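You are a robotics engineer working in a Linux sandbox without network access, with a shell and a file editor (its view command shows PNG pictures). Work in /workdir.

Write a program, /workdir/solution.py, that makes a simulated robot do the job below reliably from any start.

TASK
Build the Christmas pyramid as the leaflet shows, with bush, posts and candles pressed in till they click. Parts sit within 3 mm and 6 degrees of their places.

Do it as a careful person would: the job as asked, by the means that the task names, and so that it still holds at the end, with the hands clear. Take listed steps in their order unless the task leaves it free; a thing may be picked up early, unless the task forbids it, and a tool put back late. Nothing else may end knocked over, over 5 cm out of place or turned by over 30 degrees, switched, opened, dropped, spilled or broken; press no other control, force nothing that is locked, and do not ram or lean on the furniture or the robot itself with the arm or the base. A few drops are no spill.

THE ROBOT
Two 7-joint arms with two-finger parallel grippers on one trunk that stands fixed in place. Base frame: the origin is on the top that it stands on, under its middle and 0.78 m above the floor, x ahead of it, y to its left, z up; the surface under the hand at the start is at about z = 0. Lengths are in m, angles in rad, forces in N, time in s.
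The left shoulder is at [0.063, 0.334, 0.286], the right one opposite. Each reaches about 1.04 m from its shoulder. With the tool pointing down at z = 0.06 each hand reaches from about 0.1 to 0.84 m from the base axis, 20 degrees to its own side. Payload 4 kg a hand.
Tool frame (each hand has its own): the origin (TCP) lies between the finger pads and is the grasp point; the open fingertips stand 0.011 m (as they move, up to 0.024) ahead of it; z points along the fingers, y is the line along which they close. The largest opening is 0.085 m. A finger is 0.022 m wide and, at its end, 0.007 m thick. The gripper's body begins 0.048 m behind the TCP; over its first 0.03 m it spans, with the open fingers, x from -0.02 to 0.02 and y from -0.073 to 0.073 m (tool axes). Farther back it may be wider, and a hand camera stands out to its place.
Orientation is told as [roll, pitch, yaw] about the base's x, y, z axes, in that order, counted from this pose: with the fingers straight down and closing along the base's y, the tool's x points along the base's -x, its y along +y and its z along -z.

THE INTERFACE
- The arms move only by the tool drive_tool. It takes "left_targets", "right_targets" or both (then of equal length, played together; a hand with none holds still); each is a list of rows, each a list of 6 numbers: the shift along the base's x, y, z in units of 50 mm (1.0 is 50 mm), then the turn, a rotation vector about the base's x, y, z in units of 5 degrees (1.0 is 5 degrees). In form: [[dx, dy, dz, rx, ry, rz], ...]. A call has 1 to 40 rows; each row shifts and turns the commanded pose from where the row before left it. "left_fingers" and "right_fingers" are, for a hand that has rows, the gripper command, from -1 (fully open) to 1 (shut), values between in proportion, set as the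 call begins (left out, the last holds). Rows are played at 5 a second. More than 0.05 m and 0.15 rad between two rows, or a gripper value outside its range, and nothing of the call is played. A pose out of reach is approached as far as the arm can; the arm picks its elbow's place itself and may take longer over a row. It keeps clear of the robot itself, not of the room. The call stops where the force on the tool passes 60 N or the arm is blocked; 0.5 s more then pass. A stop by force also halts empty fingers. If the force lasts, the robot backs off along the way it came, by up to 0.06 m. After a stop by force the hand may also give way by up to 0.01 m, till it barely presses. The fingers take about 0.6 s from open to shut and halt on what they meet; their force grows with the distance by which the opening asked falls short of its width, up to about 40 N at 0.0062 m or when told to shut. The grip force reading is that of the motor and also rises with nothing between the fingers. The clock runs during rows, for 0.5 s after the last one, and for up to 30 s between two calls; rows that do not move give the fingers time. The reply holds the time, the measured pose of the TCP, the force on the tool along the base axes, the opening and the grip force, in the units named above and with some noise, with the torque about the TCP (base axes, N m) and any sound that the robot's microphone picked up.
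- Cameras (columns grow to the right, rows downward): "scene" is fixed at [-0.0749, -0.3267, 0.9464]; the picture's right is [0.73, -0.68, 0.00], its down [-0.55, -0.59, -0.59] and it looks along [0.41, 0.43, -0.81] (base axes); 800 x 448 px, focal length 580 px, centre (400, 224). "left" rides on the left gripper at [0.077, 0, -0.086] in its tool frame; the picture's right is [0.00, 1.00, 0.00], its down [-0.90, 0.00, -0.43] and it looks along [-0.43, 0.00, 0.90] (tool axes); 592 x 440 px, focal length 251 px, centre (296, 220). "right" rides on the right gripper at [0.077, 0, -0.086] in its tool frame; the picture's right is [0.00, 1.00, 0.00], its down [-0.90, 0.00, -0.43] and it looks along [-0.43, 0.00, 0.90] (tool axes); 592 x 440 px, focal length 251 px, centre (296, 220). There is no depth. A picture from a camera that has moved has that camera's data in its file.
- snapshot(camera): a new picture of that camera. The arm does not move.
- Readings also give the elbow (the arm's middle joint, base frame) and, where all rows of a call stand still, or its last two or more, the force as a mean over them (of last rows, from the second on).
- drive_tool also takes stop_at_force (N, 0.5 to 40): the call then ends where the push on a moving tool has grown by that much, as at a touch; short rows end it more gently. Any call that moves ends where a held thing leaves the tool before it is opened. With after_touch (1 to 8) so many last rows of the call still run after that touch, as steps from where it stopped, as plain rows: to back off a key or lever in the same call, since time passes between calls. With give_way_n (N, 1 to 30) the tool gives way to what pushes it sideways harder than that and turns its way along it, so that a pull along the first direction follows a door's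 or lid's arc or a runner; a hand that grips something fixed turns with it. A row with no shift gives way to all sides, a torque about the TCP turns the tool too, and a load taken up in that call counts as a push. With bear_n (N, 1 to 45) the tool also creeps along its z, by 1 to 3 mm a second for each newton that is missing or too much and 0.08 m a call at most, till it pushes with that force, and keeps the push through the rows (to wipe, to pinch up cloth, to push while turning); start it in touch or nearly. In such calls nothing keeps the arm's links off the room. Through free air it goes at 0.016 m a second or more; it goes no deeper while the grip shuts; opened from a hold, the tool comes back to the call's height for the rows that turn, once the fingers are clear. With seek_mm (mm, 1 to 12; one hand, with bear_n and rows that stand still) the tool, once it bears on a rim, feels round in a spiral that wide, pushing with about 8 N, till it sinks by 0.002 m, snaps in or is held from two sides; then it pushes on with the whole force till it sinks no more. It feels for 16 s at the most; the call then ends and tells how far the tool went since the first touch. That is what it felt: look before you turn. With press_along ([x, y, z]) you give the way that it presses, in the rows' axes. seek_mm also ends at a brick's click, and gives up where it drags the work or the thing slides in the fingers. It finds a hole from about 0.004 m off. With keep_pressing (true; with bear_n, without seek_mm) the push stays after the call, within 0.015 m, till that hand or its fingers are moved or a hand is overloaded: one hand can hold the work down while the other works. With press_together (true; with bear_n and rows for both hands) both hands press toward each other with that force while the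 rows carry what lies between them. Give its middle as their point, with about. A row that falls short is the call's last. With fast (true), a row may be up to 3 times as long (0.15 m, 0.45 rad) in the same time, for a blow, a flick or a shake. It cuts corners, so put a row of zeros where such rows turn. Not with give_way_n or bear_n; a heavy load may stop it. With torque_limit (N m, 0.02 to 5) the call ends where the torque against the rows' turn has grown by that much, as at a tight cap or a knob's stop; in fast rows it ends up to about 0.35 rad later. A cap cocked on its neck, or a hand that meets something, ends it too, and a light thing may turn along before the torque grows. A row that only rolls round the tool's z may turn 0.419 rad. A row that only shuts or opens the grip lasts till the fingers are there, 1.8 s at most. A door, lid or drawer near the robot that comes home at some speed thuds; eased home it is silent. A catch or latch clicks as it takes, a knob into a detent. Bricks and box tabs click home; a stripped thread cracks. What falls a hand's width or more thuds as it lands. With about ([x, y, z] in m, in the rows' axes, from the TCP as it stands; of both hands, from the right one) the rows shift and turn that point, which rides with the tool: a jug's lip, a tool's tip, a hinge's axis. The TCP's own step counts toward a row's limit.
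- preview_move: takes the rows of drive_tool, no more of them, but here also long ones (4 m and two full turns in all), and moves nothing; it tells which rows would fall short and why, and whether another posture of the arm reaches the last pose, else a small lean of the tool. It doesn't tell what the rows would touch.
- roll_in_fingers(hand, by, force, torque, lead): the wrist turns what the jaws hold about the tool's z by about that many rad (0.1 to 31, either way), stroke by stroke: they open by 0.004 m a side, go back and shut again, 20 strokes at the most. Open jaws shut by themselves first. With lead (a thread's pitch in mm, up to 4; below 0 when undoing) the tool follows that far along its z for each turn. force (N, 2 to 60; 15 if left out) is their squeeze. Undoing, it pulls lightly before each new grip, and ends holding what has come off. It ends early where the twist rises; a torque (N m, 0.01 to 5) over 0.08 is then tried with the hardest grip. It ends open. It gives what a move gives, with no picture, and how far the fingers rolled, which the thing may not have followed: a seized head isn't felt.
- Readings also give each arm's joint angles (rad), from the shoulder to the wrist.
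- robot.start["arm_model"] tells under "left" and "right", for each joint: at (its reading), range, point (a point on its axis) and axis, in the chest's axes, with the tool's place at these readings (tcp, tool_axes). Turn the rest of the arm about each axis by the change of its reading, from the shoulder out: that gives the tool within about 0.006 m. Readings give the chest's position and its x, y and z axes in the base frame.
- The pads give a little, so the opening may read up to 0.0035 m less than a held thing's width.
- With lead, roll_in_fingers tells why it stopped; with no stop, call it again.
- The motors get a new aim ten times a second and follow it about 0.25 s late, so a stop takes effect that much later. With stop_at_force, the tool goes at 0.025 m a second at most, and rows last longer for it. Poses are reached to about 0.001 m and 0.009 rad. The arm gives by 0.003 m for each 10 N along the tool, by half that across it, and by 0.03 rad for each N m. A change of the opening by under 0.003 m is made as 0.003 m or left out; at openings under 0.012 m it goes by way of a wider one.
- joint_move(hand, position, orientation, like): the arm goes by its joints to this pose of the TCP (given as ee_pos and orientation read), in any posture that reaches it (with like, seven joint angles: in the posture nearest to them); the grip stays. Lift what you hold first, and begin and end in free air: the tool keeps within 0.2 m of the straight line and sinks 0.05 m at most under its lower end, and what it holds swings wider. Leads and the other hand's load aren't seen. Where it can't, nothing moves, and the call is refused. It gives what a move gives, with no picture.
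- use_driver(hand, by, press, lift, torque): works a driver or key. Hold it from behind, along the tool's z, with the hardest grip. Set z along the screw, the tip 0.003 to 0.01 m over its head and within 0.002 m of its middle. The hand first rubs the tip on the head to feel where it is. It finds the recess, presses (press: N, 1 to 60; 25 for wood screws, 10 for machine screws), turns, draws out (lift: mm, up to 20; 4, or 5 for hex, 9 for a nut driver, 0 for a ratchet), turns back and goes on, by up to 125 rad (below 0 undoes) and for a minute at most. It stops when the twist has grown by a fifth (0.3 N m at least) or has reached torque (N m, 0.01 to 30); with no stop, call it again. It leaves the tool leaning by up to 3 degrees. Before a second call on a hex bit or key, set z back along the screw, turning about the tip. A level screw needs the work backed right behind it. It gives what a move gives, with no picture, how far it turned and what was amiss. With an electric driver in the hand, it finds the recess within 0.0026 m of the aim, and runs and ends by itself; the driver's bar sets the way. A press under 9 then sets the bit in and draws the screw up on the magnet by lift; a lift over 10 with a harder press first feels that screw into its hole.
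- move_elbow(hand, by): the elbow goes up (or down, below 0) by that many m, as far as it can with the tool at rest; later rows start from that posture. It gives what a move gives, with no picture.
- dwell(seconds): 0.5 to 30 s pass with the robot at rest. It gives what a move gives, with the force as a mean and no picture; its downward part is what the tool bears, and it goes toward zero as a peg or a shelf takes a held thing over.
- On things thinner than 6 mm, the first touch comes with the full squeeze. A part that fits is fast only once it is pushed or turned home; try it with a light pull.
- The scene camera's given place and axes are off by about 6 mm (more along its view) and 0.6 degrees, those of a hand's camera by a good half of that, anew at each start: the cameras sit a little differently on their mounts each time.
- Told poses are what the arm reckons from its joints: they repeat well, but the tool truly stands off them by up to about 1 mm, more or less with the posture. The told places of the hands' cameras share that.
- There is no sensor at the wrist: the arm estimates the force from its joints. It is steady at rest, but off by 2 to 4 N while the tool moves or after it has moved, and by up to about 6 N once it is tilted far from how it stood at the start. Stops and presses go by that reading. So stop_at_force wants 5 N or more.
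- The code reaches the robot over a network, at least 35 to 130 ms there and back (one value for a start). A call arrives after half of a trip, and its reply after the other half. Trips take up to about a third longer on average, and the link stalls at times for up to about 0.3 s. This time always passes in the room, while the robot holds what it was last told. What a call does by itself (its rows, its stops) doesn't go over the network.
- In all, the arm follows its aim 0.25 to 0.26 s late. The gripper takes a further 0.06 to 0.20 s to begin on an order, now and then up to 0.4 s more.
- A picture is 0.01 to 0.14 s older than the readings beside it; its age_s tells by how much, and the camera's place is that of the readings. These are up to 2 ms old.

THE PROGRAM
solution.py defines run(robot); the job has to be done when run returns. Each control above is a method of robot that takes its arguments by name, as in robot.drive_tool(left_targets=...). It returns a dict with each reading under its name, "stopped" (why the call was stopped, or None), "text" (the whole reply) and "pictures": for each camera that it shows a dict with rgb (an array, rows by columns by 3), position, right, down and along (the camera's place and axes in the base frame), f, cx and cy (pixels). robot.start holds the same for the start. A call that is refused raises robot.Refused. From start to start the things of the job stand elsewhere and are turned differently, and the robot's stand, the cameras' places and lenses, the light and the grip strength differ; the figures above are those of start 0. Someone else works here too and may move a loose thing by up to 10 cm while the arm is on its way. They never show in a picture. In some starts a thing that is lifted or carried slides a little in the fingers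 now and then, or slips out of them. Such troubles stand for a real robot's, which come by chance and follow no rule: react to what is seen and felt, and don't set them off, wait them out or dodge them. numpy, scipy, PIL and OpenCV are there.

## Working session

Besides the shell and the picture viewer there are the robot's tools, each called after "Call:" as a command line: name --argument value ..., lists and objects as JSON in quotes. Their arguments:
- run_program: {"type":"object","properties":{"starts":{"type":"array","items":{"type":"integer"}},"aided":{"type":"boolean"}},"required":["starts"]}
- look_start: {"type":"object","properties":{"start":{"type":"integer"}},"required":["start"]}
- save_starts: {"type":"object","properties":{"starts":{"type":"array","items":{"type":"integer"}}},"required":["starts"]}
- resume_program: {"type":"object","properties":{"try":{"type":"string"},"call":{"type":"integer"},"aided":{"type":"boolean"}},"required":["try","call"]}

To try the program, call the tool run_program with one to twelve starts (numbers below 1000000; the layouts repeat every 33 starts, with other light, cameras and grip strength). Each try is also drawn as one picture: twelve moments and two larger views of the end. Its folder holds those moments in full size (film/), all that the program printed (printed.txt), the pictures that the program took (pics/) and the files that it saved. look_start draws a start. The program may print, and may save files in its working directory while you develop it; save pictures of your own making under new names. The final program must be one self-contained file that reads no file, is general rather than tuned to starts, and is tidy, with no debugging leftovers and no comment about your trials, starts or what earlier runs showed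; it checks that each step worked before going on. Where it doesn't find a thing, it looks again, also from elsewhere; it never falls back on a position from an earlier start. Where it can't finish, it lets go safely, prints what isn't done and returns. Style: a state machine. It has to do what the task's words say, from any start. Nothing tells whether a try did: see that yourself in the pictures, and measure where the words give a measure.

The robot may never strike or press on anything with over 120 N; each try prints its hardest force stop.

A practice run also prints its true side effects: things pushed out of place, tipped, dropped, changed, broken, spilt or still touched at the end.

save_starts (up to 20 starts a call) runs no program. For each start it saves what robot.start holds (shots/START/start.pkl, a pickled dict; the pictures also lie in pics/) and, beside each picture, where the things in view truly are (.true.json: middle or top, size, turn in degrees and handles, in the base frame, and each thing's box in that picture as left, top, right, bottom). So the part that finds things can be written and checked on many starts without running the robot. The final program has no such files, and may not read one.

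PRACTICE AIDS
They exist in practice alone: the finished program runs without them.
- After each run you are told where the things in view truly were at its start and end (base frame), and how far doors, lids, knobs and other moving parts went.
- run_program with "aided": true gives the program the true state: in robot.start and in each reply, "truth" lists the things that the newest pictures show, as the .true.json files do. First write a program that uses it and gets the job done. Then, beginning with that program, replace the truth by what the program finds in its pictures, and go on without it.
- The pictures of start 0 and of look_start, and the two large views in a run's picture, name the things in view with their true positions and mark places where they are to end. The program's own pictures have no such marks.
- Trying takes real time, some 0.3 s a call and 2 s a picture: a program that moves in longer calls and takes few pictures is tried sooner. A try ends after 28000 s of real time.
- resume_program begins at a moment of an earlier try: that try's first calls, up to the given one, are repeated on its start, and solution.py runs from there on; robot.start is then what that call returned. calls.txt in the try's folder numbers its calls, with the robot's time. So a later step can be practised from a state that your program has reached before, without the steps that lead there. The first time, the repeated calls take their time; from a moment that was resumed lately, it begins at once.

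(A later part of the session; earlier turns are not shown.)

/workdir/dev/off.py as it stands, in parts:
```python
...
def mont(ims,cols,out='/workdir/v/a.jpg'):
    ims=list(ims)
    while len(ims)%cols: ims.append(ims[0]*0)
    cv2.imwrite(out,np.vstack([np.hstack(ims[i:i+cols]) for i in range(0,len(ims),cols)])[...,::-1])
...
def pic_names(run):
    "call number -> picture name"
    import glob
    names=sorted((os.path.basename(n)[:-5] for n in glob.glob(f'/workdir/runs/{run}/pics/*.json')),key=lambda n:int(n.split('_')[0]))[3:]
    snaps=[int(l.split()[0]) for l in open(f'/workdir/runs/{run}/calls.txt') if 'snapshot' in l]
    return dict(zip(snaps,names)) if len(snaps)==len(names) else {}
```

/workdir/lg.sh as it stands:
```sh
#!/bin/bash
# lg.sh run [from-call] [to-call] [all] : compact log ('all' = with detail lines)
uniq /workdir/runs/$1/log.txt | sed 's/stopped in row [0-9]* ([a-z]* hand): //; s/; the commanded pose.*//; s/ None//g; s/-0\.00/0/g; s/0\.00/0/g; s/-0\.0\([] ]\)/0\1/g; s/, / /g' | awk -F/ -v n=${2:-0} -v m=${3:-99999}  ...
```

View /workdir/v/a.jpg

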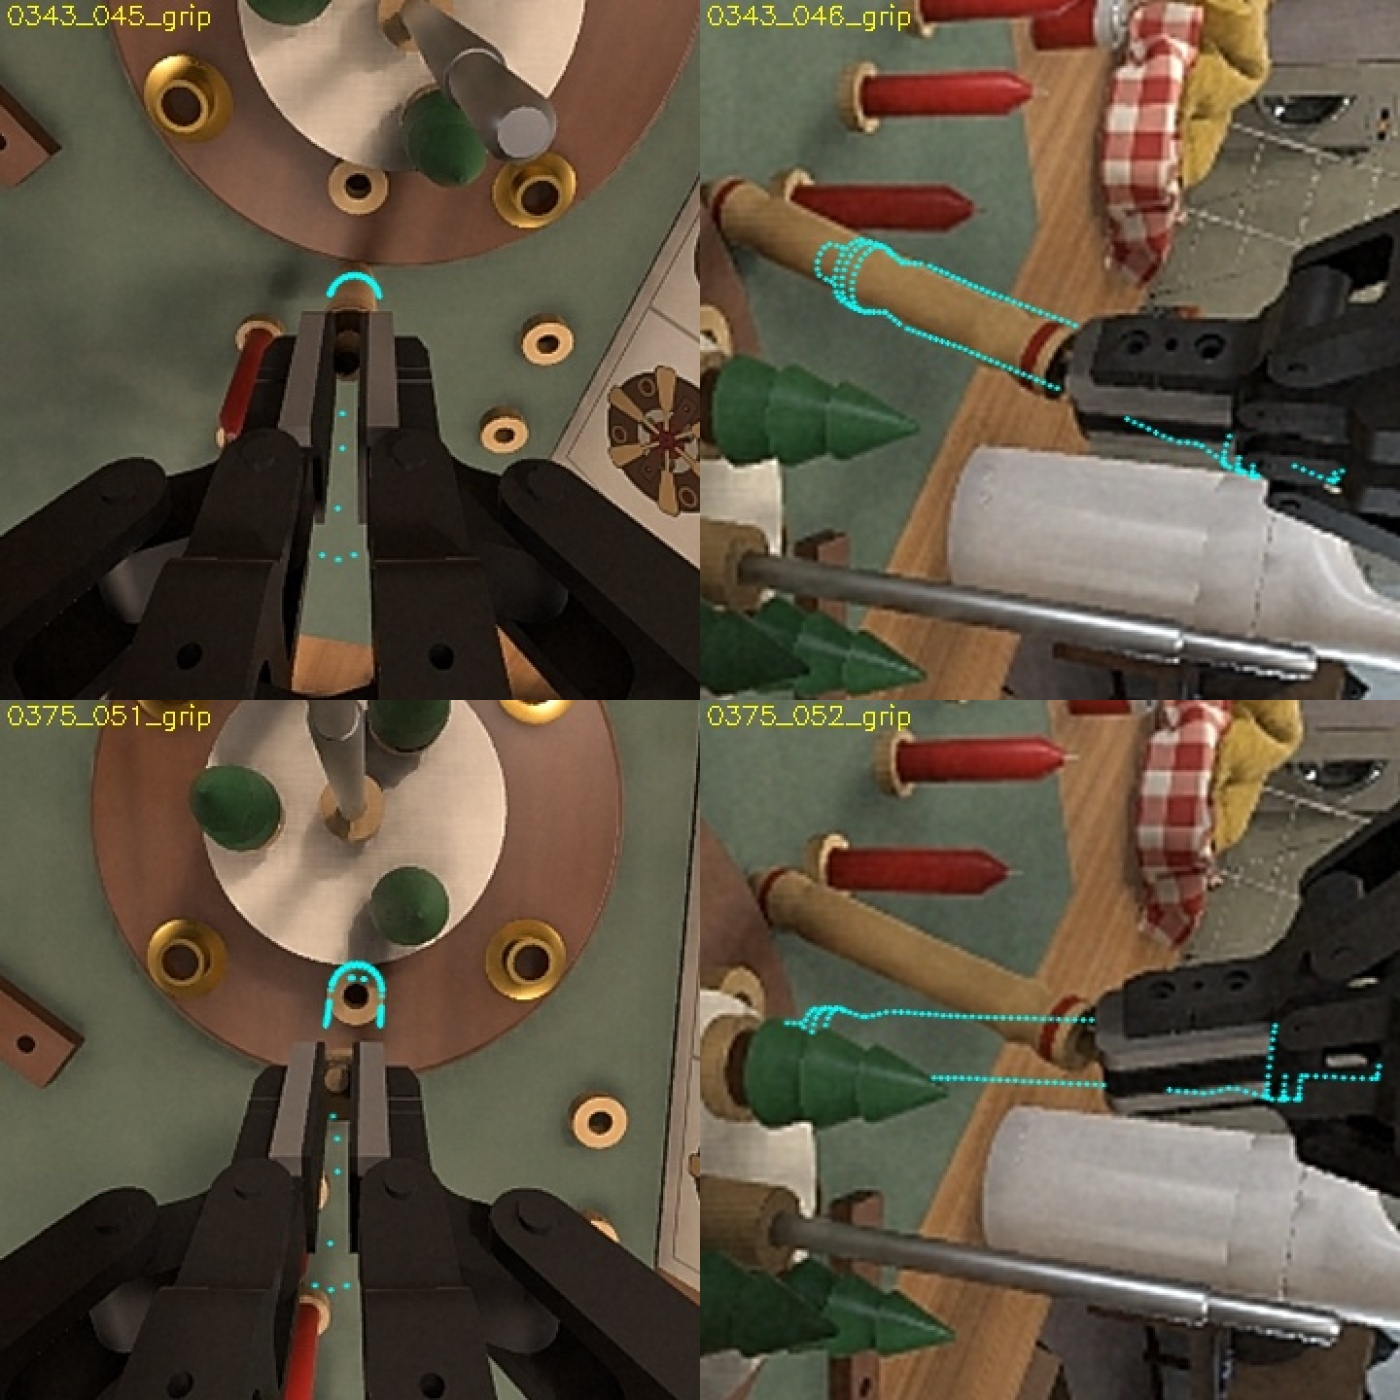

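```bash
cd /workdir && sed -n '334,345p;382,388p' runs/029_start81/calls.txt | cut -c1-220; ./lg.sh 029_start81 387 560 | grep -v holder | head -70
```

```text
334 559.8 s drive_tool
335 561.8 s drive_tool
336 563.5 s drive_tool
337 564.9 s drive_tool
338 567.1 s drive_tool
339 567.2 s snapshot
340 568.9 s drive_tool
341 569.0 s snapshot
342 572.9 s joint_move
343 573.0 s snapshot
344 575.2 s drive_tool
345 578.9 s joint_move
382 638.5 s snapshot
383 640.1 s drive_tool
384 641.6 s joint_move
385 643.4 s drive_tool
386 644.5 s drive_tool
387 646.1 s dwell
388 647.9 s drive_tool
387/646 FAILED ALIGN the post slipped out
397/679 found post (0.75 0.18) ((354 44 14 6 1 2))
397/679 PLAN post right seat 1 cost 0.05 0.04 grasp (0 0 109 0 0 0) take (356 32 123 -1 6 -88) 32 put (360 -148 138 0 0 -105) 32
400/686 close 0.09 171.02 moved [1.7 -2.6 13.0 0.5 -2.1 4.4] 
400/686 FAILED APPROACH the post is not where it was
409/711 found post (0.15 0.15) ((531 -132 0 0 0 -3))
409/711 found post (0.21 0.20) ((149 309 10 -108 88 161))
430/751 found post (0.19 0.17) ((469 -269 8 0 4 0))
430/751 found post (0.70 0.29) ((409 -174 38 90 88 -141))
430/751 PLAN post left seat cost 1.60 0.87 grasp (-20 0 20 0 -90 0) take (397 -159 58 0 0 129) 23 put (224 -5 38 0 0 112) 33
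441/801   ! drive_tool thud thud thud
450/814 PLAN post right seat 1 cost 1.41 0.56 grasp (-21 0 81 0 -62 0) take (201 52 39 0 28 112) 31 put (371 -166 111 0 -62 120) 31
485/877 FITTED post 1  askew 0
485/877 PLAN beam left seat 0 cost 0.12 0.27 grasp (0 0 27 0 0 0) take (162 -128 37 0 0 141) 42 put (361 -81 187 0 0 90) 42
505/913 spindle 0.07 229.10 [359.4 -80.1 32.3 -0.3 0.0 0.0] 
505/913 FAILED ALIGN the beam's seat is not seen
506/917 REPLAN 0 0.23 (360 -79 189 0 0 90)
514/926 spindle 0.06 301.61 [359.6 -79.9 32.0 -0.1 -0.1 0.0] 
514/926 FAILED ALIGN the beam's seat is not seen
515/930 REPLAN 0 0.52 (360 -81 188 0 0 -90)
524/949 spindle 0.06 307.51 [359.2 -79.9 32.1 0.2 0.4 0.0] 
524/949 FAILED ALIGN the beam's seat is not seen
525/952 REPLAN 0 2.22 (360 -81 188 0 0 -90)
533/961 spindle 0.07 307.05 [359.1 -79.9 32.0 0.1 -0.1 0.1] 
533/961 FAILED ALIGN the beam's seat is not seen
534/964 REPLAN 0.73 (204 -176 36 0 0 -101)
544/978 PLAN beam left seat 0 cost 0.09 0.06 grasp (30 0 27 0 0 180) take (210 -146 36 0 0 -101) 42 put (359 -50 188 0 0 -90) 42
553/990   ! drive_tool the held thing left the tool
554/991 FAILED GRASP the beam slipped out
```

```bash
cd /workdir && cat src/70_plan.py
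```

```text
# ---------------------------------------------------------------- the leaflet's steps, and ways to grip

@dataclass
class Step:
    kind: Kind
    parent: Kind
    seats: list         # poses in the parent's frame
    depth: float        # the way from the first touch to the seat
    clicks: bool = False
    droop: float = 0.0  # by which the part sags in its seat once it is let go

    def resting(self, parent, number):
        return parent.place @ self.seats[number] @ pose(rotation=turn(Y * self.droop))


def seat(x, y, z, yaw=0.0):
    return pose(np.array([x, y, z]) * MM, turn(Z * yaw))


SHOULDER, TIP = 152.5 * MM, 176 * MM    # heights on the spindle
STEPS = {step.kind: step for step in (
    Step(BUSH, FOOT, [seat(0, 0, 20)], 8 * MM, clicks=True),
    Step(SPINDLE, FOOT, [seat(0, 0, 23)], 20 * MM),
    Step(TURNTABLE, SPINDLE, [seat(0, 0, 25, math.pi)], 151 * MM),
    Step(SPRUCE, TURNTABLE, [seat(*at, 6) for at in SPRUCE_RINGS], 6 * MM),
    Step(POST, FOOT, [seat(*at, 20) for at in POST_SOCKETS], 10 * MM, clicks=True),
    Step(BEAM, FOOT, [seat(0, 0, 152, math.pi / 2)], 47 * MM),
    Step(CANDLE, FOOT, [seat(*at, 20) for at in CANDLE_CUPS], 11 * MM, clicks=True),
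    Step(HUB, SPINDLE, [pose(SHOULDER * Z)], TIP - SHOULDER),
    Step(VANE, HUB, [shifted(frame, 6 * MM * Z) for frame in VANE_SOCKETS], 12 * MM, droop=4.7 * DEG))}
THREADED = (TURNTABLE, BEAM, HUB)   # these go over the spindle


@dataclass(eq=False)
class Grasp:
    tool: np.ndarray    # in the part's frame
    point: np.ndarray
    width: float
    cost: float
    firm: bool = True   # good enough to fit the part with, not only to move it
    turns_into: object = None

    @property
    def held(self):
        """The grasp as it is once the fingers have shut."""
        return self.turns_into or self


def pinch(point, width, reach, pitches, cost=0.0, yaws=(0,), roll=0, firm=True):
    """Grasps on a point of a part, with the fingertips `reach` mm beyond it."""
    point, grasps = np.array(point) * MM, []
    for yaw, pitch in itertools.product(yaws, pitches):
        rotation = turn(X * roll * DEG) @ tool_turn(yaw * DEG, pitch * DEG)
        tool = pose(point + (reach * MM - fingertip(width * MM)) * rotation[:, 2], rotation)
        grasps.append(Grasp(tool, point, width * MM, cost + abs(pitch) / 30, firm))
    return grasps


def righting(roll, reach, cost):
    """Grasps that meet a fallen vane's stem aslant; it rolls upright between the fingers, and its blade rises a little."""
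    point, pitches = (14, 0, 18.5), SLANTS[:7]
    return [replace(aslant, turns_into=upright) for yaw, way in ((0, 1), (180, -1))
            for aslant, upright in zip(pinch(point, 13, reach, pitches, cost, (yaw,), roll, firm=False),
                                       pinch(point, 7.9, reach, np.add(pitches, way * roll / 8), cost, (yaw,)))]


def pokes(site, point, pitches):
    """Ways to set the shut fingertips on a point in the room, as grasps on the thing at a site."""
    grasps, back = [], inverse(site.place)
    for yaw, pitch in itertools.product(steps(8, 1) * 2 * math.pi if site.thing.kind.folds else (0,), pitches):
        rotation = tool_turn(yaw, pitch * DEG)
        lowest = np.array([-11 * MM * np.sign(pitch), 0, fingertip(0)])
        grasps.append(Grasp(back @ pose(point - rotation @ lowest, rotation), carry(back, point), 0.0, abs(pitch) / 15))
    return grasps


def blade_edges(place):
    """The lower and the higher edge of a vane's blade, near its end."""
    return sorted(carry(place @ BLADE_FRAME, MM * np.array([(80, 20, 0), (80, -20, 0)])), key=lambda point: point[2])


SLANTS = (0, 12, -12, 25, -25, 40, -40, 55, -55)
STEEP = (48, -48, 55, -55, 62, -62)     # for raising a part that lies
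ACROSS = (90, -90, 70, -70, 110, -110)  # for moving it as it lies
UNDER = (125, -125, 135, -135)          # for a part that lies upside down


def along(*spots):
    """Grasps for moving a slim part as it lies, each at a height on it and with its width there."""
    return [grasp for rank, (height, width) in enumerate(spots)
            for grasp in pinch((0, 0, height), width, 4, ACROSS[:2], 0.3 * rank, firm=False)
            + pinch((0, 0, height), width, 1.5, ACROSS[2:], 0.3 * rank, firm=False)]


GRASPS = {
    BUSH: pinch((0, 0, 17), 19.8, 6, (0,))
    + pinch((0, 0, 19), 19.8, 3, SLANTS[1:5], 0.5)
    + pinch((0, 0, 12.5), 19.8, 0.5, STEEP, firm=False)
    + pinch((0, 0, 10.5), 19.8, 0.5, UNDER, firm=False)
    + along((11.5, 19.8)),
    SPINDLE: pinch((0, 0, 120), 7.6, 15, SLANTS)
    + pinch((0, 0, 75), 7.6, -1.5, STEEP, 1.0)
    + along((70, 7.6), (42, 7.6), (105, 7.6), (12, 7.6)),
    TURNTABLE: pinch((0, 0, 21), 20, 4, (50, 58, -42), yaws=(0, 60))
    + pinch((0, 0, 20), 20, 9, (0,), yaws=(0, 30, 60, 90)),
    SPRUCE: pinch((0, 0, 26), 22.4, 7, SLANTS)
    + pinch((0, 0, 26), 22.4, 2.5, STEEP, 1.0)
    + along((21, 24), (32, 22.4), (8, 25), (-1, 16.8)),
    POST: pinch((0, 0, 100), 16, 15, (0,))
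    + pinch((0, 0, 105), 16, 8, SLANTS[1:], 0.5)
    + pinch((0, 0, 100), 16, 0, STEEP, 1.0)
    + pinch((0, 0, 70), 15, 0, STEEP, 2.0)
    + along((72, 15), (48, 15.5), (96, 15.5), (20, 17), (122, 17)),
    BEAM: pinch((0, 0, 7), 26, 4, (0,))
    + pinch((0, 0, 7), 26, 1.5, (0, 12, -12), 0.5)
    + pinch((30, 0, 7), 26, 4, (0,), 0.8, (0, 180))
    + pinch((0, 0, 9), 26, 1.5, (25, -25), 0.5)
    + [grasp for x, pitch in itertools.product((0, 45, 70), SLANTS)
       for grasp in pinch((x, 0, 5.5 + abs(pitch) / 6.5), 26, 1.5, (pitch,), 1.0, (0, 180), firm=False)],
    CANDLE: pinch((0, 0, 45), 13.6, 15, (0,))
    + pinch((0, 0, 48), 13.6, 6, SLANTS[1:], 0.7)
    + pinch((0, 0, 42), 13.6, -1.5, STEEP, 1.0)
    + along((33, 13.6), (56, 13.6), (8, 13.6)),
    HUB: pinch((0, 0, 28), 17.2, 7, (0,), yaws=(0, 30))
    + pinch((0, 0, 30), 17.2, 4, SLANTS[1:5], 0.7)
    + pinch((0, 0, 29), 17.2, 4, STEEP[:2], 1.0, (0, 30), firm=False)
    + pinch((0, 0, 3), 58, 5, ACROSS[:1] + UNDER[:1], 1.0, (0, 15, 30, 45), firm=False),
    VANE: pinch((14, 0, 18.5), 7.9, 4, SLANTS[:5], 0, (0, 180))
    + pinch((14, 0, 18.5), 7.9, 1.5, SLANTS[:7], 0.5, (0, 180))
    + righting(18, 4, 0.6) + righting(32, 4, 0.8) + righting(32, 2, 1.2) + righting(44, 2.5, 2.0)
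    + pinch((35, 0, 19.3), 28, 4, SLANTS[:7], 1.0, (0, 180), 30, firm=False)
    + pinch((85, 0, 19.3), 42, 2, SLANTS, 2.0, (0, 180), 30, firm=False)
    + [grasp for x, width in ((35, 28), (60, 36), (85, 42))
       for grasp in pinch((x, 0, 19.3), width, 3, [180 + slant for slant in SLANTS], -3, (0, 180), 30, firm=False)]
    + [grasp for roll, width in ((70, 12.6), (87, 11.4), (-92, 11.4))
       for grasp in pinch((17, 0, 18.5), width, 2.5, SLANTS[:7], 2.0, (0, 180), roll, firm=False)]
    + pinch((0, 0, 0), 10, 2, ACROSS, 0.5, (90, 270), firm=False)
    + pinch((0, 0, 5), 7.8, 1.5, UNDER + (145, -145), 0, (0, 180), firm=False)
    + pinch((0, 0, 4), 7.8, 4, (180,), -4, (0, 180), firm=False),
}


# ---------------------------------------------------------------- choosing a hand, a grasp and where they go

BACK = 0.05         # how far from a part a hand comes in and draws off
AWKWARD = 12.0      # the cost of a wrist that is bent backward and would straighten as the hand rises


@dataclass(eq=False)
class Site:
    """A place where a thing is or could be put."""
    thing: Thing
    place: np.ndarray
    rise: float = 0.025     # how far straight up the hand has to be free
    seat: int = None
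    cost: float = 0.0
    steady: bool = True     # it stays as it is put there


@dataclass(order=True)
class Stance:
    """One way for a hand to stand at a site; its opening and its way off are set once it has been judged."""
    cost: float
    site: Site = field(compare=False)
    place: np.ndarray = field(compare=False)
    tool: np.ndarray = field(compare=False)
    opening: float = field(compare=False, default=None)
    away: np.ndarray = field(compare=False, default=None)


@dataclass
class Plan:
    hand: Hand
    grasp: Grasp
    take: Stance
    put: Stance


def likenesses(kind, place):
    """The poses that look like this one; of a round part that lies, the first has a level y axis."""
    if not kind.folds and place[2, 2] < 0.9:
        place = place @ pose(rotation=turn(Z * math.atan2(place[2, 1], place[2, 0])))
    return [place @ spin for spin in kind.turns()]


class Stances:
    """The stances for one hand and grasp, cheapest first, each judged only when its turn comes."""

    def __init__(self, planner, hand, grasp, sites):
        self.planner, self.world, self.hand, self.grasp, self.sites = planner, planner.world, hand, grasp, sites
        self.queue = None

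    @property
    def bound(self):
        return 0.0 if self.queue is None else self.queue[0].cost if self.queue else math.inf

    @property
    def best(self):
        return self.queue[0] if self.queue and self.queue[0].away is not None else None

    def advance(self):
        if self.queue is None:
            self.queue = sorted(self.reachable())
            return
        stance = heapq.heappop(self.queue)
        choice = min(self.ways_in(stance), key=lambda way: way[0], default=None)
        if choice:
            stance.cost, stance.opening, stance.away = stance.cost + choice[0], *choice[1:]
            heapq.heappush(self.queue, stance)

    def cheapest(self):
        while self.bound < math.inf and not self.best:
            self.advance()
        return self.best

    def reachable(self):
        for site in self.sites:
            for place in likenesses(site.thing.kind, site.place):
                tool = place @ self.grasp.tool
                across = -self.hand.side * tool[1, 3]
                if self.grasp.turns_into and lean_of(place) < 20 * DEG:
                    continue
                if tool[2, 2] < -0.35 and across < 0.22 and self.world.height(jaws_shape(half_mm(self.grasp.width)), tool) > 1.2 * MM:
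                    joints, cost = self.hand.arm.best(tool)
                    if cost < 8:
                        if abs(joints[4]) > 1.6 and self.hand.arm.glide(joints, shifted(tool, 0.22 * Z)) is None:
                            cost += AWKWARD
                        cost += site.cost + 0.1 * abs(joints - self.hand.joints).max() + 0.8 * (1 + tool[2, 2])
                        yield Stance(cost + self.planner.distrust(self.hand, tool), site, place, tool)

    def room(self, stance, opening, offsets):
        shape, least = hand_shape(half_mm(opening)), math.inf
        for offset in offsets:
            tool = shifted(stance.tool, offset)
            least = min(least, self.world.clearance(shape, tool, self.hand.other.parked_links, stance.site.thing))
            if least < 1.5 * MM or self.world.height(shape, tool) < 1.2 * MM:
                return 0.0
        return least

    def clears_part(self, stance, opening, away):
        shape, part = hand_shape(half_mm(opening)), [(stance.site.thing.kind.shape, stance.place)]
        return all(nearness(shape, shifted(stance.tool, d * away), part) > 0.8 * MM for d in (0, 0.006, 0.013, 0.022, 0.035))

    def ways_in(self, stance):
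        """The openings and directions that have room at a stance, each with what its nearness to things costs."""
        tool, arm, rise = stance.tool, self.hand.arm, stance.site.rise
        least = self.room(stance, self.grasp.width, [s * Z for s in (0, rise, *np.arange(0.012, rise, 0.025), rise + 0.03)])
        joints = arm.best(tool)[0]
        if not least or self.world.forearm_room(self.hand, joints) < 0.01:
            return
        if any(arm.glide(joints, shifted(tool, by)) is None for by in (-BACK * tool[:3, 2], (rise + 0.05) * Z)):
            return
        other_arm = self.hand.other.parked_links
        robot = min(self.world.robot_room(hand_shape(20), shifted(tool, up * Z), other_arm) for up in (0, 0.1))
        if robot < 4 * MM:
            return
        for slack in (8 * MM, 5 * MM, 3 * MM) if self.grasp.width else (0.0,):
            opening = self.grasp.width + 2 * slack
            for away in (Z, -tool[:3, 2]) if tool[2, 2] > -0.99 else (-tool[:3, 2],):
                room = min(least, self.room(stance, opening, [d * away for d in (0, 0.015, 0.03, BACK)]))
                if room and self.clears_part(stance, opening, away):
                    cost = 3 * max(0.0, 1 - room / 0.012) ** 2 + 1.5 * max(0.0, 1 - robot / 0.05) + 60 * (8 * MM - slack)
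                    yield cost, opening, away
                    if room >= min(least, 0.008):
                        return


class Planner:
    """Finds ways to move parts; it grows wary of stances that went wrong."""

    def __init__(self, world):
        self.world, self.failures = world, []
        self.jams = 0   # how often a vane did not roll upright in the fingers

    def distrust(self, hand, tool):
        return 2.0 * sum(other is hand and bool(np.less(gap(tool, failed), (0.025, 0.35)).all())
                         for other, failed in self.failures)

    def seats(self, thing):
        """The free seats for a part; those that keep a rotor balanced cost less."""
        step = STEPS[thing.kind]
        taken = [t.seat for t in self.world.fitted(thing.kind)]
        sites = [Site(thing, self.world.first(step.parent).place @ place, step.depth + 0.01, number)
                 for number, place in enumerate(step.seats) if number not in taken]
        for site in sites if step.parent is HUB else ():
            site.cost = 0.7 * np.linalg.norm(sum(step.seats[number][:3, 0] for number in [site.seat, *taken]))
        return sites

    def spare_sites(self, thing, attitudes=None):
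        """Free places on the mat at which a part can be set down to be gripped anew."""
        world, kind = self.world, thing.kind
        slab, place = world.mat
        half = slab.solids[0].outline.max(0) - 0.04
        spots = carry(place, list(itertools.product(np.arange(-half[0], half[0], 0.02), np.arange(-half[1], half[1], 0.02), [0])))
        cloud = np.concatenate([carry(where, shape.sparse) for shape, where in world.bodies(thing)])
        room = np.array([(np.linalg.norm(level(cloud - spot), axis=1) - 0.3 * cloud[:, 2]).min() for spot in spots])
        room = np.minimum(room, np.minimum(world.zone_room(spots) - 0.04, 0.12)) - 0.3 * np.maximum(0, 0.24 - spots[:, 0])
        sites = []
        for _ in range(5):
            spot, cost = spots[room.argmax()], 10 * (0.12 - room.max())
            room[np.linalg.norm(spots - spot, axis=1) < 0.08] = -1
            for rank, (roll, pitch) in enumerate(kind.spares if attitudes is None else attitudes):
                for yaw in (0,) if (roll, pitch) == (0, 0) and not kind.folds else steps(8, 1) * 2 * math.pi / max(kind.folds, 1):
                    lying = laid(kind.shape, rest_turn(yaw, roll, pitch), spot)
                    if nearness(kind.shape, lying, world.bodies(thing)) > 0.012:
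                        sites.append(Site(thing, lying, cost=cost + 2 * rank + 2 * max(0.0, lying[0, 2]),
                                          steady=(roll, pitch) in kind.rests))
        return sites

    def move(self, takes, puts, active, limit=12.0, grasps=None):
        """The cheapest plan that takes a part from one of some sites to one of some others."""
        to_seat = puts[0].seat is not None
        grasps = grasps or [grasp for grasp in GRASPS[takes[0].thing.kind] if grasp.held.firm or not to_seat]
        ways = [(grasp.cost + 0.7 * (hand is not active) + self.jams * bool(grasp.turns_into), Stances(self, hand, grasp, takes),
                 Stances(self, hand, grasp.held if to_seat else grasp, puts)) for grasp in grasps for hand in self.world.hands]
        while True:
            cost, take, put = min(((c + t.bound + p.bound, t, p) for c, t, p in ways), key=lambda way: way[0])
            if cost > limit:
                return None
            if take.best and put.best:
                log('cost', cost, take.best.cost, put.best.cost, detail=True)  #dev
                return Plan(take.hand, take.grasp, take.best, put.best)
            (take if not take.best and (put.best or take.bound <= put.bound) else put).advance()

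    def fit(self, take, active):
        """A plan that takes a part straight to a seat."""
        return self.move([take], self.seats(take.thing), active)

    def set_down(self, take, active, spare, then=None):
        """A plan that sets a part down at one of some sites from which there is a way on."""
        for _ in range(10):
            plan = spare and self.move([take], spare, active, 20.0)
            if not plan or not then or then(plan.put.site, plan.hand):
                return plan
            spare.remove(plan.put.site)
        return None

    def regrip(self, take, active):
        return self.set_down(take, active, self.spare_sites(take.thing), self.fit)

    def right(self, take, active):
        """A plan that leaves an overturned part more nearly the right way up."""
        kind = take.thing.kind
        better = [a for a in kind.spares + kind.tips if lean_of(rest_turn(0, *a)) < lean_of(take.place) - 30 * DEG]
        return self.set_down(take, active, self.spare_sites(take.thing, better))

    def flatten(self, take, active):
        """A plan that presses on the raised edge of a fallen vane's blade, if that has room to come down."""
        low, high = blade_edges(take.place)
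        if take.thing.kind is not VANE or not 35 * DEG < lean_of(take.place) < 100 * DEG or high[2] - low[2] < 6 * MM:
            return None
        landing = low + math.dist(low, high) * unit(level(high - low)) + 5 * MM * Z
        landing = landing + np.outer((-0.035, -0.015, 0.01), take.place[:3, 0])
        if min(shape.distance(carry(inverse(where), landing)).min() for shape, where in self.world.bodies(take.thing)) < 9 * MM:
            return None
        if max(self.world.floor(point, VANE) for point in landing) > low[2] + 5 * MM:
            return None
        return self.poke(take, high + 8 * MM * Z, (0, 20, 35), active)

    def swivel(self, take, active):
        """A plan that moves an overturned part, as it lies, to where it can be flattened or righted."""
        rest = max(take.thing.kind.rests, key=lambda a: rest_turn(0, *a)[2] @ likenesses(take.thing.kind, take.place)[0][2, :3])
        return self.set_down(take, active, self.spare_sites(take.thing, [rest]),
                             lambda site, hand: self.flatten(site, hand) or self.right(site, hand))

    def make_room(self, take, active):
        """A plan that takes away a loose part which keeps the hands from this one."""
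        world, thing, everything = self.world, take.thing, self.world.things

        def ways(without):
            world.things = [t for t in everything if t not in without]
            count = sum(bool(self.stance(hand, grasp, [take])) for grasp in GRASPS[thing.kind] for hand in world.hands)
            world.things = everything
            return count

        near = sorted((t for t in everything if t.kind in STEPS and not t.parent and t is not thing),
                      key=lambda t: nearness(thing.kind.shape, thing.place, [t.body], 0.2))[:3]
        at_present = ways(())
        for blockers in (*itertools.combinations(near, 1), *itertools.combinations(near, 2), near):
            for blocker in blockers if ways(blockers) > at_present else ():
                aside = [site for site in self.spare_sites(blocker) if math.dist(site.place[:3, 3], thing.middle) > 0.15]
                plan = self.set_down(self.site_of(blocker), active, aside)
                if plan:
                    return plan
        return None

    def site_of(self, thing):
        return Site(thing, thing.place, self.world.way_out(thing))

    def next_move(self, things, active):
        """A plan that fits one of these loose parts, or else brings that nearer."""
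        takes, ways = [self.site_of(thing) for thing in things], (self.flatten, self.regrip, self.right, self.swivel, self.make_room)
        detours = (way(take, active) for way in ways for take in takes)
        return self.move(takes, self.seats(things[0]), active) or next(filter(None, detours), None)

    def poke(self, site, point, pitches, active):
        """A plan that brings shut fingertips to a point over a thing."""
        sites = [replace(site, rise=0.025)]
        return self.move(sites, sites, active, 20.0, pokes(site, point, pitches))

    def stance(self, hand, grasp, sites):
        return Stances(self, hand, grasp, sites).cheapest()
```

```bash
cd /workdir && ./lg.sh 029_start81 430 450 all | head -40; cat dev/off.py | head -60
```

```text
430/751 ~-- FIND cpu 115 real 1218
430/751 ~foot 0.72 2148.04 [359.9 -79.0 9.3 0.1 0.1 0.0]
430/751 ~seat? spindle 0 True 0.62 496.93 [-0.07 0.57 -0.33 0.08 -0.11 -0.01] 
430/751 ~turntable 0.69 886.35 [359.8 -78.9 57.7 -0.5 0.2 -59.6] 
430/751 ~seat? turntable 0 True 0.69 888.69 [-0.26 -0.28 0.47 -0.65 0.45 -0.02] 
430/751 ~seat? spruce 1 True 0.54 357.31 [0.23 -0.99 0.27 -1.21 -0.54 0.01] 
430/751 ~seat? spruce 2 True 0.58 314.70 [-0.03 0.48 0.24 0.09 -0.14 0] 
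430/751 ~seat? spruce 0 True 0.56 385.78 [-0.52 0.36 -0.06 0.08 -0.24 0] 
430/751 ~flip? vane 4 -116.15 -67.23
430/751 ~flip? vane 4 -197.11 -127.22
430/751 found post (0.19 0.17) ((469 -269 8 0 4 0))
430/751 ~flip? post 4 -79.26 -18.53
430/751 ~flip? post 4 -71.66 -11.20
430/751 ~flip? post 4 46.79 19.17
430/751 ~flip? post 4 21.74 17.31
430/751 ~flip? post 4 42.55 17.34
430/751 ~flip? post 4 -9.79 -8.37
430/751 ~flip? post 4 44.36 16.16
430/751 ~flip? post 4 0.76 -0.38
430/751 ~flip? post 4 5.99 5.30
430/751 ~flip? post 4 -11.48 -11.43
430/751 found post (0.70 0.29) ((409 -174 38 90 88 -141))
430/751 ~cost 6.21 1.60 0.71
430/751 ~cost 6.37 1.60 0.87
430/751 ~cost 7.20 1.87 0.56
430/751 PLAN post left seat cost 1.60 0.87 grasp (-20 0 20 0 -90 0) take (397 -159 58 0 0 129) 23 put (224 -5 38 0 0 112) 33
434/789 ~flip? post 1 -33.82 -13.44
434/789 ~close 0.80 123.70 moved [-7.0 3.3 -1.3 -0.8 -1.3 -5.3] 
436/791 ~flip? post 2 -76.23 -13.90
436/791 ~close 0.68 265.94 moved [-0.6 0.5 -1.0 -0.8 -0.2 3.1] 
439/796 ~grasped 16.80 of 17.00 [-0.39 0.43 -0.09 0.17 -0.05 -0.15] [-0.10 -0.10 1.10]
441/801   ! drive_tool thud thud thud
445/808 ~    sink 4.50 lag -0.70 [1.20 -0.70 -0.50]
446/809 ~    sink 9.00 lag -0.30 [0 -0.90 2.20]
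447/810 ~    sink 13.50 lag 0.20 [0.2 -1.5 3.1]
448/811 ~    sink 16.00 lag 0.50 [0.8 -1.6 3.8]
450/814 ~-- CHOOSE cpu 147 real 1312
450/814 ~cost 6.74 1.41 0.56
450/814 PLAN post right seat 1 cost 1.41 0.56 grasp (-21 0 81 0 -62 0) take (201 52 39 0 28 112) 31 put (371 -166 111 0 -62 120) 31
# offline: load the dev build and a checkpoint.  from dev.off import *
import sys,os
sys.argv=sys.argv
exec(compile(open('/workdir/solution.py').read(),'solution.py','exec'))
exec(open('/workdir/dev/fake.py').read())
def log(*a,detail=False): print(' '.join(map(fmt,a)))
def ck(run,n):
    start=int(run.split('start')[1])%33; f=Fake(start); link=Link(f)
    job,state=restore(f'/workdir/runs/{run}/ck/{n}.pkl',link)
    if hasattr(job,'saved'): f.r.update(job.saved)
    else:
        row=[r for r in np.loadtxt(f'/workdir/runs/{run}/ck/index.txt',ndmin=2) if r[0]==n][0]
        for h,q in zip(job.hands,(row[2:9],row[9:16])): f.put(h.name,h.arm.forward(q)[2],q)
    link.readings.update(f.r); return job,state
import json
def pic(run,name):
    p=json.load(open(f'/workdir/runs/{run}/pics/{name}.json')); p['rgb']=cv2.imread(f'/workdir/runs/{run}/pics/{name}.png')[...,::-1].copy(); return p
def mont(ims,cols,out='/workdir/v/a.jpg'):
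    ims=list(ims)
    while len(ims)%cols: ims.append(ims[0]*0)
    cv2.imwrite(out,np.vstack([np.hstack(ims[i:i+cols]) for i in range(0,len(ims),cols)])[...,::-1])
def zoom(v,items,c,half,size=300,others=()):
    uv=v.project(c); s=size/(2*half*v.focal/carry(inverse(v.camera),c)[2]); org=uv-size/2/s
    im=cv2.warpAffine(v.rgb,np.array([[s,0,-s*org[0]],[0,s,-s*org[1]]]),(size,size),flags=cv2.INTER_CUBIC)
    for sh,T in items:
        for q in (v.project(carry(T,v.contour(sh,T,others)[0]))-org)*s: cv2.circle(im,tuple((q*8).round().astype(int)),6,(0,255,255),-1,cv2.LINE_AA,3)
    return im

def pic_names(run):
    "call number -> picture name"
    import glob
    names=sorted((os.path.basename(n)[:-5] for n in glob.glob(f'/workdir/runs/{run}/pics/*.json')),key=lambda n:int(n.split('_')[0]))[3:]
    snaps=[int(l.split()[0]) for l in open(f'/workdir/runs/{run}/calls.txt') if 'snapshot' in l]
    return dict(zip(snaps,names)) if len(snaps)==len(names) else {}
```

```bash
cd /workdir && cat src/65_world.py
```

```text
# ---------------------------------------------------------------- what stands where

SURE = 2    # after so many doubts a fitted part counts as missing


@dataclass(eq=False)
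class Thing:
    kind: Kind
    place: np.ndarray
    parent: object = None       # the thing that it has been fitted to
    seat: int = None
    fast: bool = False          # it has been pressed home
    doubts: int = 0             # how often in a row it was looked for in its seat and not seen

    @property
    def doubted(self):
        return self.doubts >= SURE

    @property
    def body(self):
        return self.kind.shape, self.place

    @property
    def middle(self):
        return carry(self.place, self.kind.shape.middle)


def block(x0, x1, y0, y1, height):
    """A keep-out zone on the table; sizes in m."""
    return Shape([Prism("pad", np.array(rect(x0, x1, y0, y1)) / MM, -50, height / MM)], 200), pose()


def nearness(shape, place, bodies, far=0.025):
    """How near a shape comes to some bodies, up to `far`."""
    back, points = inverse(place), carry(place, shape.sparse)
    low, high = points.min(0) - far, points.max(0) + far
    for (other, where), distance in zip(bodies, shape.distance(carry(back, middles(bodies)))):
        if distance - other.radius < far:
            skin = carry(where, other.skin)
            skin = skin[((skin > low) & (skin < high)).all(1)]
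            if len(skin):
                far = min(far, shape.distance(carry(back, skin)).min())
    return far


class World:
    """The parts, and the zones that the hands keep out of."""

    def __init__(self, hands):
        self.hands, self.things, self.stands = hands, [], []
        self.mat = None
        self.zones = [block(-0.2, 1.0, -0.9, 0.9, 0.19), block(0.58, 1.0, -0.5, 0.5, 0.28)]

    def fence(self, leeway=0.0):
        """Sets the zones round the leaflet behind the mat and the clutter beside it, the latter drawn back by a leeway."""
        corners = carry(self.mat[1], self.mat[0].solids[0].outline)
        right, back = corners[:, 1].min() - leeway, corners[:, 0].max()
        leaflet = Shape([Prism("pad", [(0, -50), (300, -50), (300, 275), (150, 275), (0, 10)], -185, 185,
                               pose(rotation=np.array([X, Z, -Y]).T))], 200)
        self.zones = [(leaflet, pose((back, self.first(FOOT).place[1, 3], 0))),
                      block(0.44, 0.9, right - 0.6, right - 0.025, 0.075), block(0.1, 0.9, right - 0.6, right - 0.13, 0.16),
                      block(0.1, 0.44, right - 0.6, right - 0.035, 0.055)]

    def all(self, kind):
        return [t for t in self.things if t.kind is kind]

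    def first(self, kind):
        return next(iter(self.all(kind)), None)

    def fitted(self, kind):
        return [t for t in self.all(kind) if t.parent]

    def loose(self, kind):
        return [t for t in self.all(kind) if not t.parent]

    def missing(self, kind):
        return kind.count - sum(not t.doubted for t in self.all(kind))

    def bodies(self, *skipped):
        return [t.body for t in self.things if t not in skipped] + self.stands

    def add(self, kind, place):
        """Notes a loose part; if all of its kind were counted, it is one that has left its seat."""
        if len(self.all(kind)) == kind.count:
            self.remove(next(t for t in self.all(kind) if t.doubted))
        self.things.append(Thing(kind, place))

    def remove(self, thing):
        for child in [t for t in self.things if t.parent is thing]:
            self.remove(child)
        self.things.remove(thing)

    def shift(self, thing, place):
        """Moves a thing together with all that has been fitted to it."""
        for child in self.things:
            if child.parent is thing:
                self.shift(child, place @ inverse(thing.place) @ child.place)
        thing.place = place

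    def floor(self, point, kind):
        """The height of what a loose part would lie on."""
        if kind is FOOT:
            return MAT_TOP
        slab, place = self.mat
        if math.dist(point[:2], self.first(FOOT).place[:2, 3]) < 0.1:
            return MAT_TOP + 20 * MM
        return MAT_TOP if slab.distance(carry(inverse(place), [(point[0], point[1], 0)]))[0] < 0 else 0.0

    def height(self, shape, place):
        """How far a shape stays over the table and the mat."""
        points = carry(place, shape.sparse)
        if self.mat is None or points[:, 2].min() > 0.04:
            return points[:, 2].min()
        return min(points[:, 2].min(), self.mat[0].distance(carry(inverse(self.mat[1]), points)).min())

    def robot_room(self, shape, place, other_arm):
        """How near a shape comes to the trunk and to the links of the other arm."""
        links = [(0 * Z, 0.13 * Z, 0.075), (0.13 * Z, 0.9 * Z - 0.07 * X, 0.045), *other_arm,
                 *((level(hand.arm.shoulder), hand.arm.shoulder, 0.062) for hand in self.hands)]
        points = carry(place, shape.sparse)
        return min(segment_distance(points, a, b).min() - radius for a, b, radius in links)

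    def zone_room(self, points):
        return np.min([zone.distance(carry(inverse(where), points)) for zone, where in self.zones], 0)

    def clearance(self, shape, place, other_arm, skipped=None):
        """How near a shape comes to the things and the zones; negative too where it touches the robot."""
        robot = self.robot_room(shape, place, other_arm)
        if robot < 0:
            return robot
        return min(nearness(shape, place, self.bodies(skipped)), self.zone_room(carry(place, shape.sparse)).min())

    def forearm_room(self, hand, joints):
        elbow, wrist, _ = hand.arm.forward(joints)
        if min(elbow[2], wrist[2]) > 0.36:
            return math.inf
        spine = np.linspace(elbow, wrist, 12)
        return min(shape.distance(carry(inverse(where), spine)).min() for shape, where in self.zones + self.bodies()) - 0.06

    def room(self, hand, tool):
        """The least distance of a hand and its load, at this tool pose, from anything."""
        bodies, other_arm = [(hand.shape, tool)], hand.other.links(hand.other.joints)
        if hand.load:
            bodies.append((hand.load.kind.shape, tool @ hand.grip))
        return min(min(self.clearance(*body, other_arm, hand.load), self.height(*body)) for body in bodies)

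    def passable(self, hand, start, goal, margin):
        """Whether a straight move keeps a margin, or at least the room that it starts with."""
        distance, angle = gap(start, goal)
        room = self.room(hand, start)
        margin, share = min(margin, room - 0.5 * MM), 0.0
        while share < 1 and room > margin:
            share = min(1.0, share + max(room, 8 * MM) / max(distance + 0.15 * angle, MM))
            room = self.room(hand, between(start, goal, share))
        return room > margin

    def way_out(self, thing):
        """How far a part has to go straight up to come clear of the things round it."""
        for rise in np.arange(0.02, 0.2, 0.005):
            if nearness(thing.kind.shape, shifted(thing.place, rise * Z), self.bodies(thing)) > 4 * MM:
                return rise + 5 * MM
        return 0.025


# ---------------------------------------------------------------- getting about

def clearings(world, hand, tool, joints, margin):
    """Ways from a pose to where the hand has room to swing: up; also out beside the shoulder and in far from it."""
    inward, corners, slope = unit(level(hand.arm.shoulder - tool[:3, 3])), [tool], None
    for rise in (0, 0.03, 0.03, 0.04, 0.05, 0.06, 0.07):
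        if rise and corners[-1][2, 3] > 0.4:
            return
        for share in (-1, 0) if world.robot_room(hand.shape, corners[-1], []) < margin else (0, 1, 2.5):
            raised = shifted(corners[-1], rise * (Z + share * inward))
            posture = hand.arm.glide(joints, raised)
            if posture is not None and (not rise or world.passable(hand, corners[-1], raised, 1 * MM)):
                break
        else:
            return
        if rise:
            corners, slope, joints = (corners[:-1] if share == slope else corners) + [raised], share, posture
        if world.room(hand, raised) > margin:
            yield corners, joints


def swingable(world, hand, first, last, margin):
    """Whether the straight way from one posture to another is clear and stays over the table."""
    way = max(abs(last - first).max(), 4 * gap(hand.arm.forward(first)[2], hand.arm.forward(last)[2])[0])
    path = [first + share * (last - first) for share in steps(way, 4 * margin)]
    tools = [hand.arm.forward(posture)[2] for posture in path]
    return (all(tool[0, 3] > 0 and abs(tool[1, 3]) < 0.85 and tool[2, 3] < 0.75 for tool in tools)
            and all(world.room(hand, tool) > margin for tool in tools[::3] + tools[1::3] + tools[2::3])
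            and all(world.forearm_room(hand, posture) > 0.01 for posture in path))


def routes(world, hand, start, joints, goal, margin):
    """Clear ways between two tool poses: up as little as needed, across by the joints, and down."""
    posture, cost = hand.arm.best(goal)
    if cost == math.inf:
        return
    pairs = itertools.product(clearings(world, hand, start, joints, margin), clearings(world, hand, goal, posture, margin))
    for (up, first), (down, last) in sorted(pairs, key=lambda pair: sum(way[-1][2, 3] for way, _ in pair)):
        if swingable(world, hand, first, last, margin):
            yield up[1:], down[::-1], last


def travel(world, hand, goal, margin=0.02):
    """Takes a hand to a tool pose; the way is planned anew if the arm takes another posture as it rises."""
    for _ in range(3):
        up, down, joints = next(routes(world, hand, hand.tool, hand.joints, goal, margin), ((), (), None))
        for tool in up:
            hand.move(tool)
        if up and not swingable(world, hand, hand.joints, joints, 0.8 * margin):
            continue
        if not down:
            break
        hand.move_joints(down[0], joints)
        for tool in down[1:]:
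            hand.move(tool)
        return
    raise NoWay(f"the {hand.name} hand has no clear way")


def go(world, hand, goal):
    """Moves a hand straight to a pose close by; else it travels there, if need be by way of open air."""
    distance, angle = gap(hand.tool, goal)
    if (distance < 0.2 and angle < 0.3 and hand.arm.glide(hand.joints, goal) is not None
            and world.passable(hand, hand.tool, goal, 4 * MM)):
        hand.move(goal)
        return
    vias = [pose((x, y * hand.side, 0.38), tool_turn(math.pi + yaw * hand.side))
            for yaw in (0, -1.3, 1.3) for x, y in ((0.42, 0.2), (0.36, 0.48))]
    refusals = 0
    for margin, via in itertools.product((0.02, 0.011), [None, *vias]):
        try:
            if via is not None:
                if not any(routes(world, hand, via, hand.arm.best(via)[0], goal, margin)):
                    continue
                log('detour', margin, tooleul(via))  #dev
                travel(world, hand, via, margin)
            travel(world, hand, goal, margin)
            return
        except NoWay as trouble:
            refusals += isinstance(trouble, Refusal)
            if refusals == 3:
                break
    raise NoWay(f"the {hand.name} hand has no clear way")


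# ---------------------------------------------------------------- where to look from

def facing(point, rotation, distance):
    """The tool pose at which the camera has a point well in view."""
    return pose(point - rotation @ (LENS[:3, 3] + distance * unit((-0.17, 0, 1))), rotation)


def ring(world, hand, point, distance):
    """Tool poses that show a point from many sides."""
    heading, tools = math.pi + 0.5 * math.atan2(*(point - hand.arm.shoulder)[1::-1]), []
    for yaw, pitch, roll in ((70, 0, 0), (40, 18, 0), (20, 0, 25), (0, -12, 0), (-20, 0, -22), (-50, 15, 0), (-80, 0, 0)):
        rotation = tool_turn(heading + hand.side * yaw * DEG, pitch * DEG, hand.side * roll * DEG)
        choices = (facing(point, rotation, distance + extra) for extra in (0, 0.04, 0.08))
        tools += itertools.islice((t for t in choices if hand.arm.best(t)[1] < 2 and world.room(hand, t) > 0.02), 1)
    return tools


def sees(hand, tool, points, blockers):
    """The share of the points that a hand's camera would have in plain view."""
    camera = tool @ LENS
    seen = carry(inverse(camera), points)
    plain = (abs(seen[:, 0]) < 1.0 * seen[:, 2]) & (abs(seen[:, 1]) < 0.78 * seen[:, 2])
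    bodies = [(jaws_shape(half_mm(hand.opening)), tool), *blockers]
    if hand.load:
        bodies.append((hand.load.kind.shape, tool @ hand.grip))
    return (plain & in_sight(points, camera[:3, 3], bodies)).mean()


def viewpoints(world, hand, base, point, skipped, count):
    """Tool poses near a base pose that show a point from directions as different as may be."""
    points, blockers = point + 8 * MM * circle(6), world.bodies(hand.load, *skipped)
    like, choices = hand.arm.best(base)[0], []
    for rise, reach, way in itertools.product((0.02, 0.06, 0.11), (0.05, 0.09), circle(8)):
        tool = shifted(base, rise * Z + reach * way)
        share = sees(hand, tool, points, blockers)
        if share > 0.6 and hand.arm.best(tool)[1] < math.inf and hand.arm.glide(like, tool) is not None and world.room(hand, tool) > 0.012:
            eye = carry(tool, LENS[:3, 3]) - point
            choices.append((tool, unit(eye), share - 2.5 * np.linalg.norm(eye)))
    chosen, directions = [], [unit(carry(base, LENS[:3, 3]) - point)] if count == 1 else []
    while choices and len(chosen) < count:
        tool, direction, _ = choices.pop(int(np.argmax(
            [merit + 1.5 * min([0.6] + [np.linalg.norm(look - d) for d in directions]) for _, look, merit in choices])))
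        chosen.append(tool)
        directions.append(direction)
    return chosen


def slide_information(hand, eye, blockers):
    """How much the edges that an eye sees of a held part tell of its shift and turn between the pads."""
    tool, place = hand.tool, hand.held
    points, tangents, _, _ = hand.load.kind.shape.contour(carry(inverse(place), eye))
    seen = in_sight(carry(place, points), eye, blockers)
    points, tangents = carry(place, points[seen]), tangents[seen] @ place[:3, :3].T
    normals = np.cross(tangents, points - eye) / ((points - eye) ** 2).sum(1)[:, None]
    rows = np.c_[normals @ tool[:3, (0, 2)], np.cross(points - tool[:3, 3], normals) @ tool[:3, 1] / 0.03]
    return rows.T @ rows


def arms_apart(links, others):
    return min(segment_distance(np.linspace(a, b, 8), c, d).min() - r - s for a, b, r in links for c, d, s in others)


def side_views(world, worker, tools):
    """Poses, best first, from which the other hand sees a held part and keeps clear of the worker at these tool poses."""
    helper, part = worker.other, worker.load
    point, things = (part.middle + part.place[:3, 3]) / 2, world.bodies(part)
    postures = [worker.joints] + [worker.arm.glide(worker.joints, tool) for tool in tools]
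    sweep = [link for joints in postures if joints is not None for link in worker.links(joints)]
    jaws = jaws_shape(half_mm(worker.opening)), worker.tool
    known = slide_information(worker, carry(worker.tool, LENS[:3, 3]), [jaws]) + 10 * np.eye(3)
    rim, blockers = carry(world.first(FOOT).place, 0.105 * circle(12) + 0.02 * Z), [(worker.shape, worker.tool), *things]
    choices = []
    for yaw, pitch, spin in itertools.product(steps(16, 1) * 2 * math.pi, (45, 65), (0, -1, 1)):
        rotation = tool_turn(yaw, pitch * DEG) @ turn(Z * spin * math.pi / 2)
        for distance in (0.23, 0.27, 0.32):
            tool = facing(point, rotation, distance)
            joints, cost = helper.arm.best(tool)
            if (cost < 3 and arms_apart(helper.links(joints), sweep) > 0.015 and world.room(helper, tool) > 0.021
                    and world.forearm_room(helper, joints) > 0.02):
                told = known + slide_information(worker, carry(tool, LENS[:3, 3]), blockers)
                merit = np.log(np.linalg.det(told)) + 2 * min(0.5, sees(helper, tool, rim, []))
                choices.append((merit - 0.3 * cost - 0.3 * abs(joints - helper.joints).max(), tool))
                break
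    return [tool for _, tool in sorted(choices, key=lambda choice: -choice[0])]
```

```bash
cd /workdir && cat > v/t40.py <<'E'
from dev.off import *
run=sys.argv[1]; names=pic_names(run); ims=[]
for c in map(int,sys.argv[2:]):
    k=min(names,key=lambda n:abs(n-c)); im=pic(run,names[k])['rgb']; im=cv2.resize(im,(592,440)); cv2.putText(im,f'{k} {names[k]}',(5,20),0,.7,(255,255,0),2); ims.append(im)
mont(ims,2)
E
PYTHONPATH=. python3 v/t40.py 029_start81 382 392 434 436
```

```text
Traceback (most recent call last):
  File "/workdir/v/t40.py", line 1, in <module>
    from dev.off import *
  File "/workdir/dev/off.py", line 4, in <module>
    exec(compile(open('/workdir/solution.py').read(),'solution.py','exec'))
    ~~~~^^^^^^^^^^^^^^^^^^^^^^^^^^^^^^^^^^^^^^^^^^^^^^^^^^^^^^^^^^^^^^^^^^^
  File "solution.py", line 9, in <module>
    import cv2
ModuleNotFoundError: No module named 'cv2'
```

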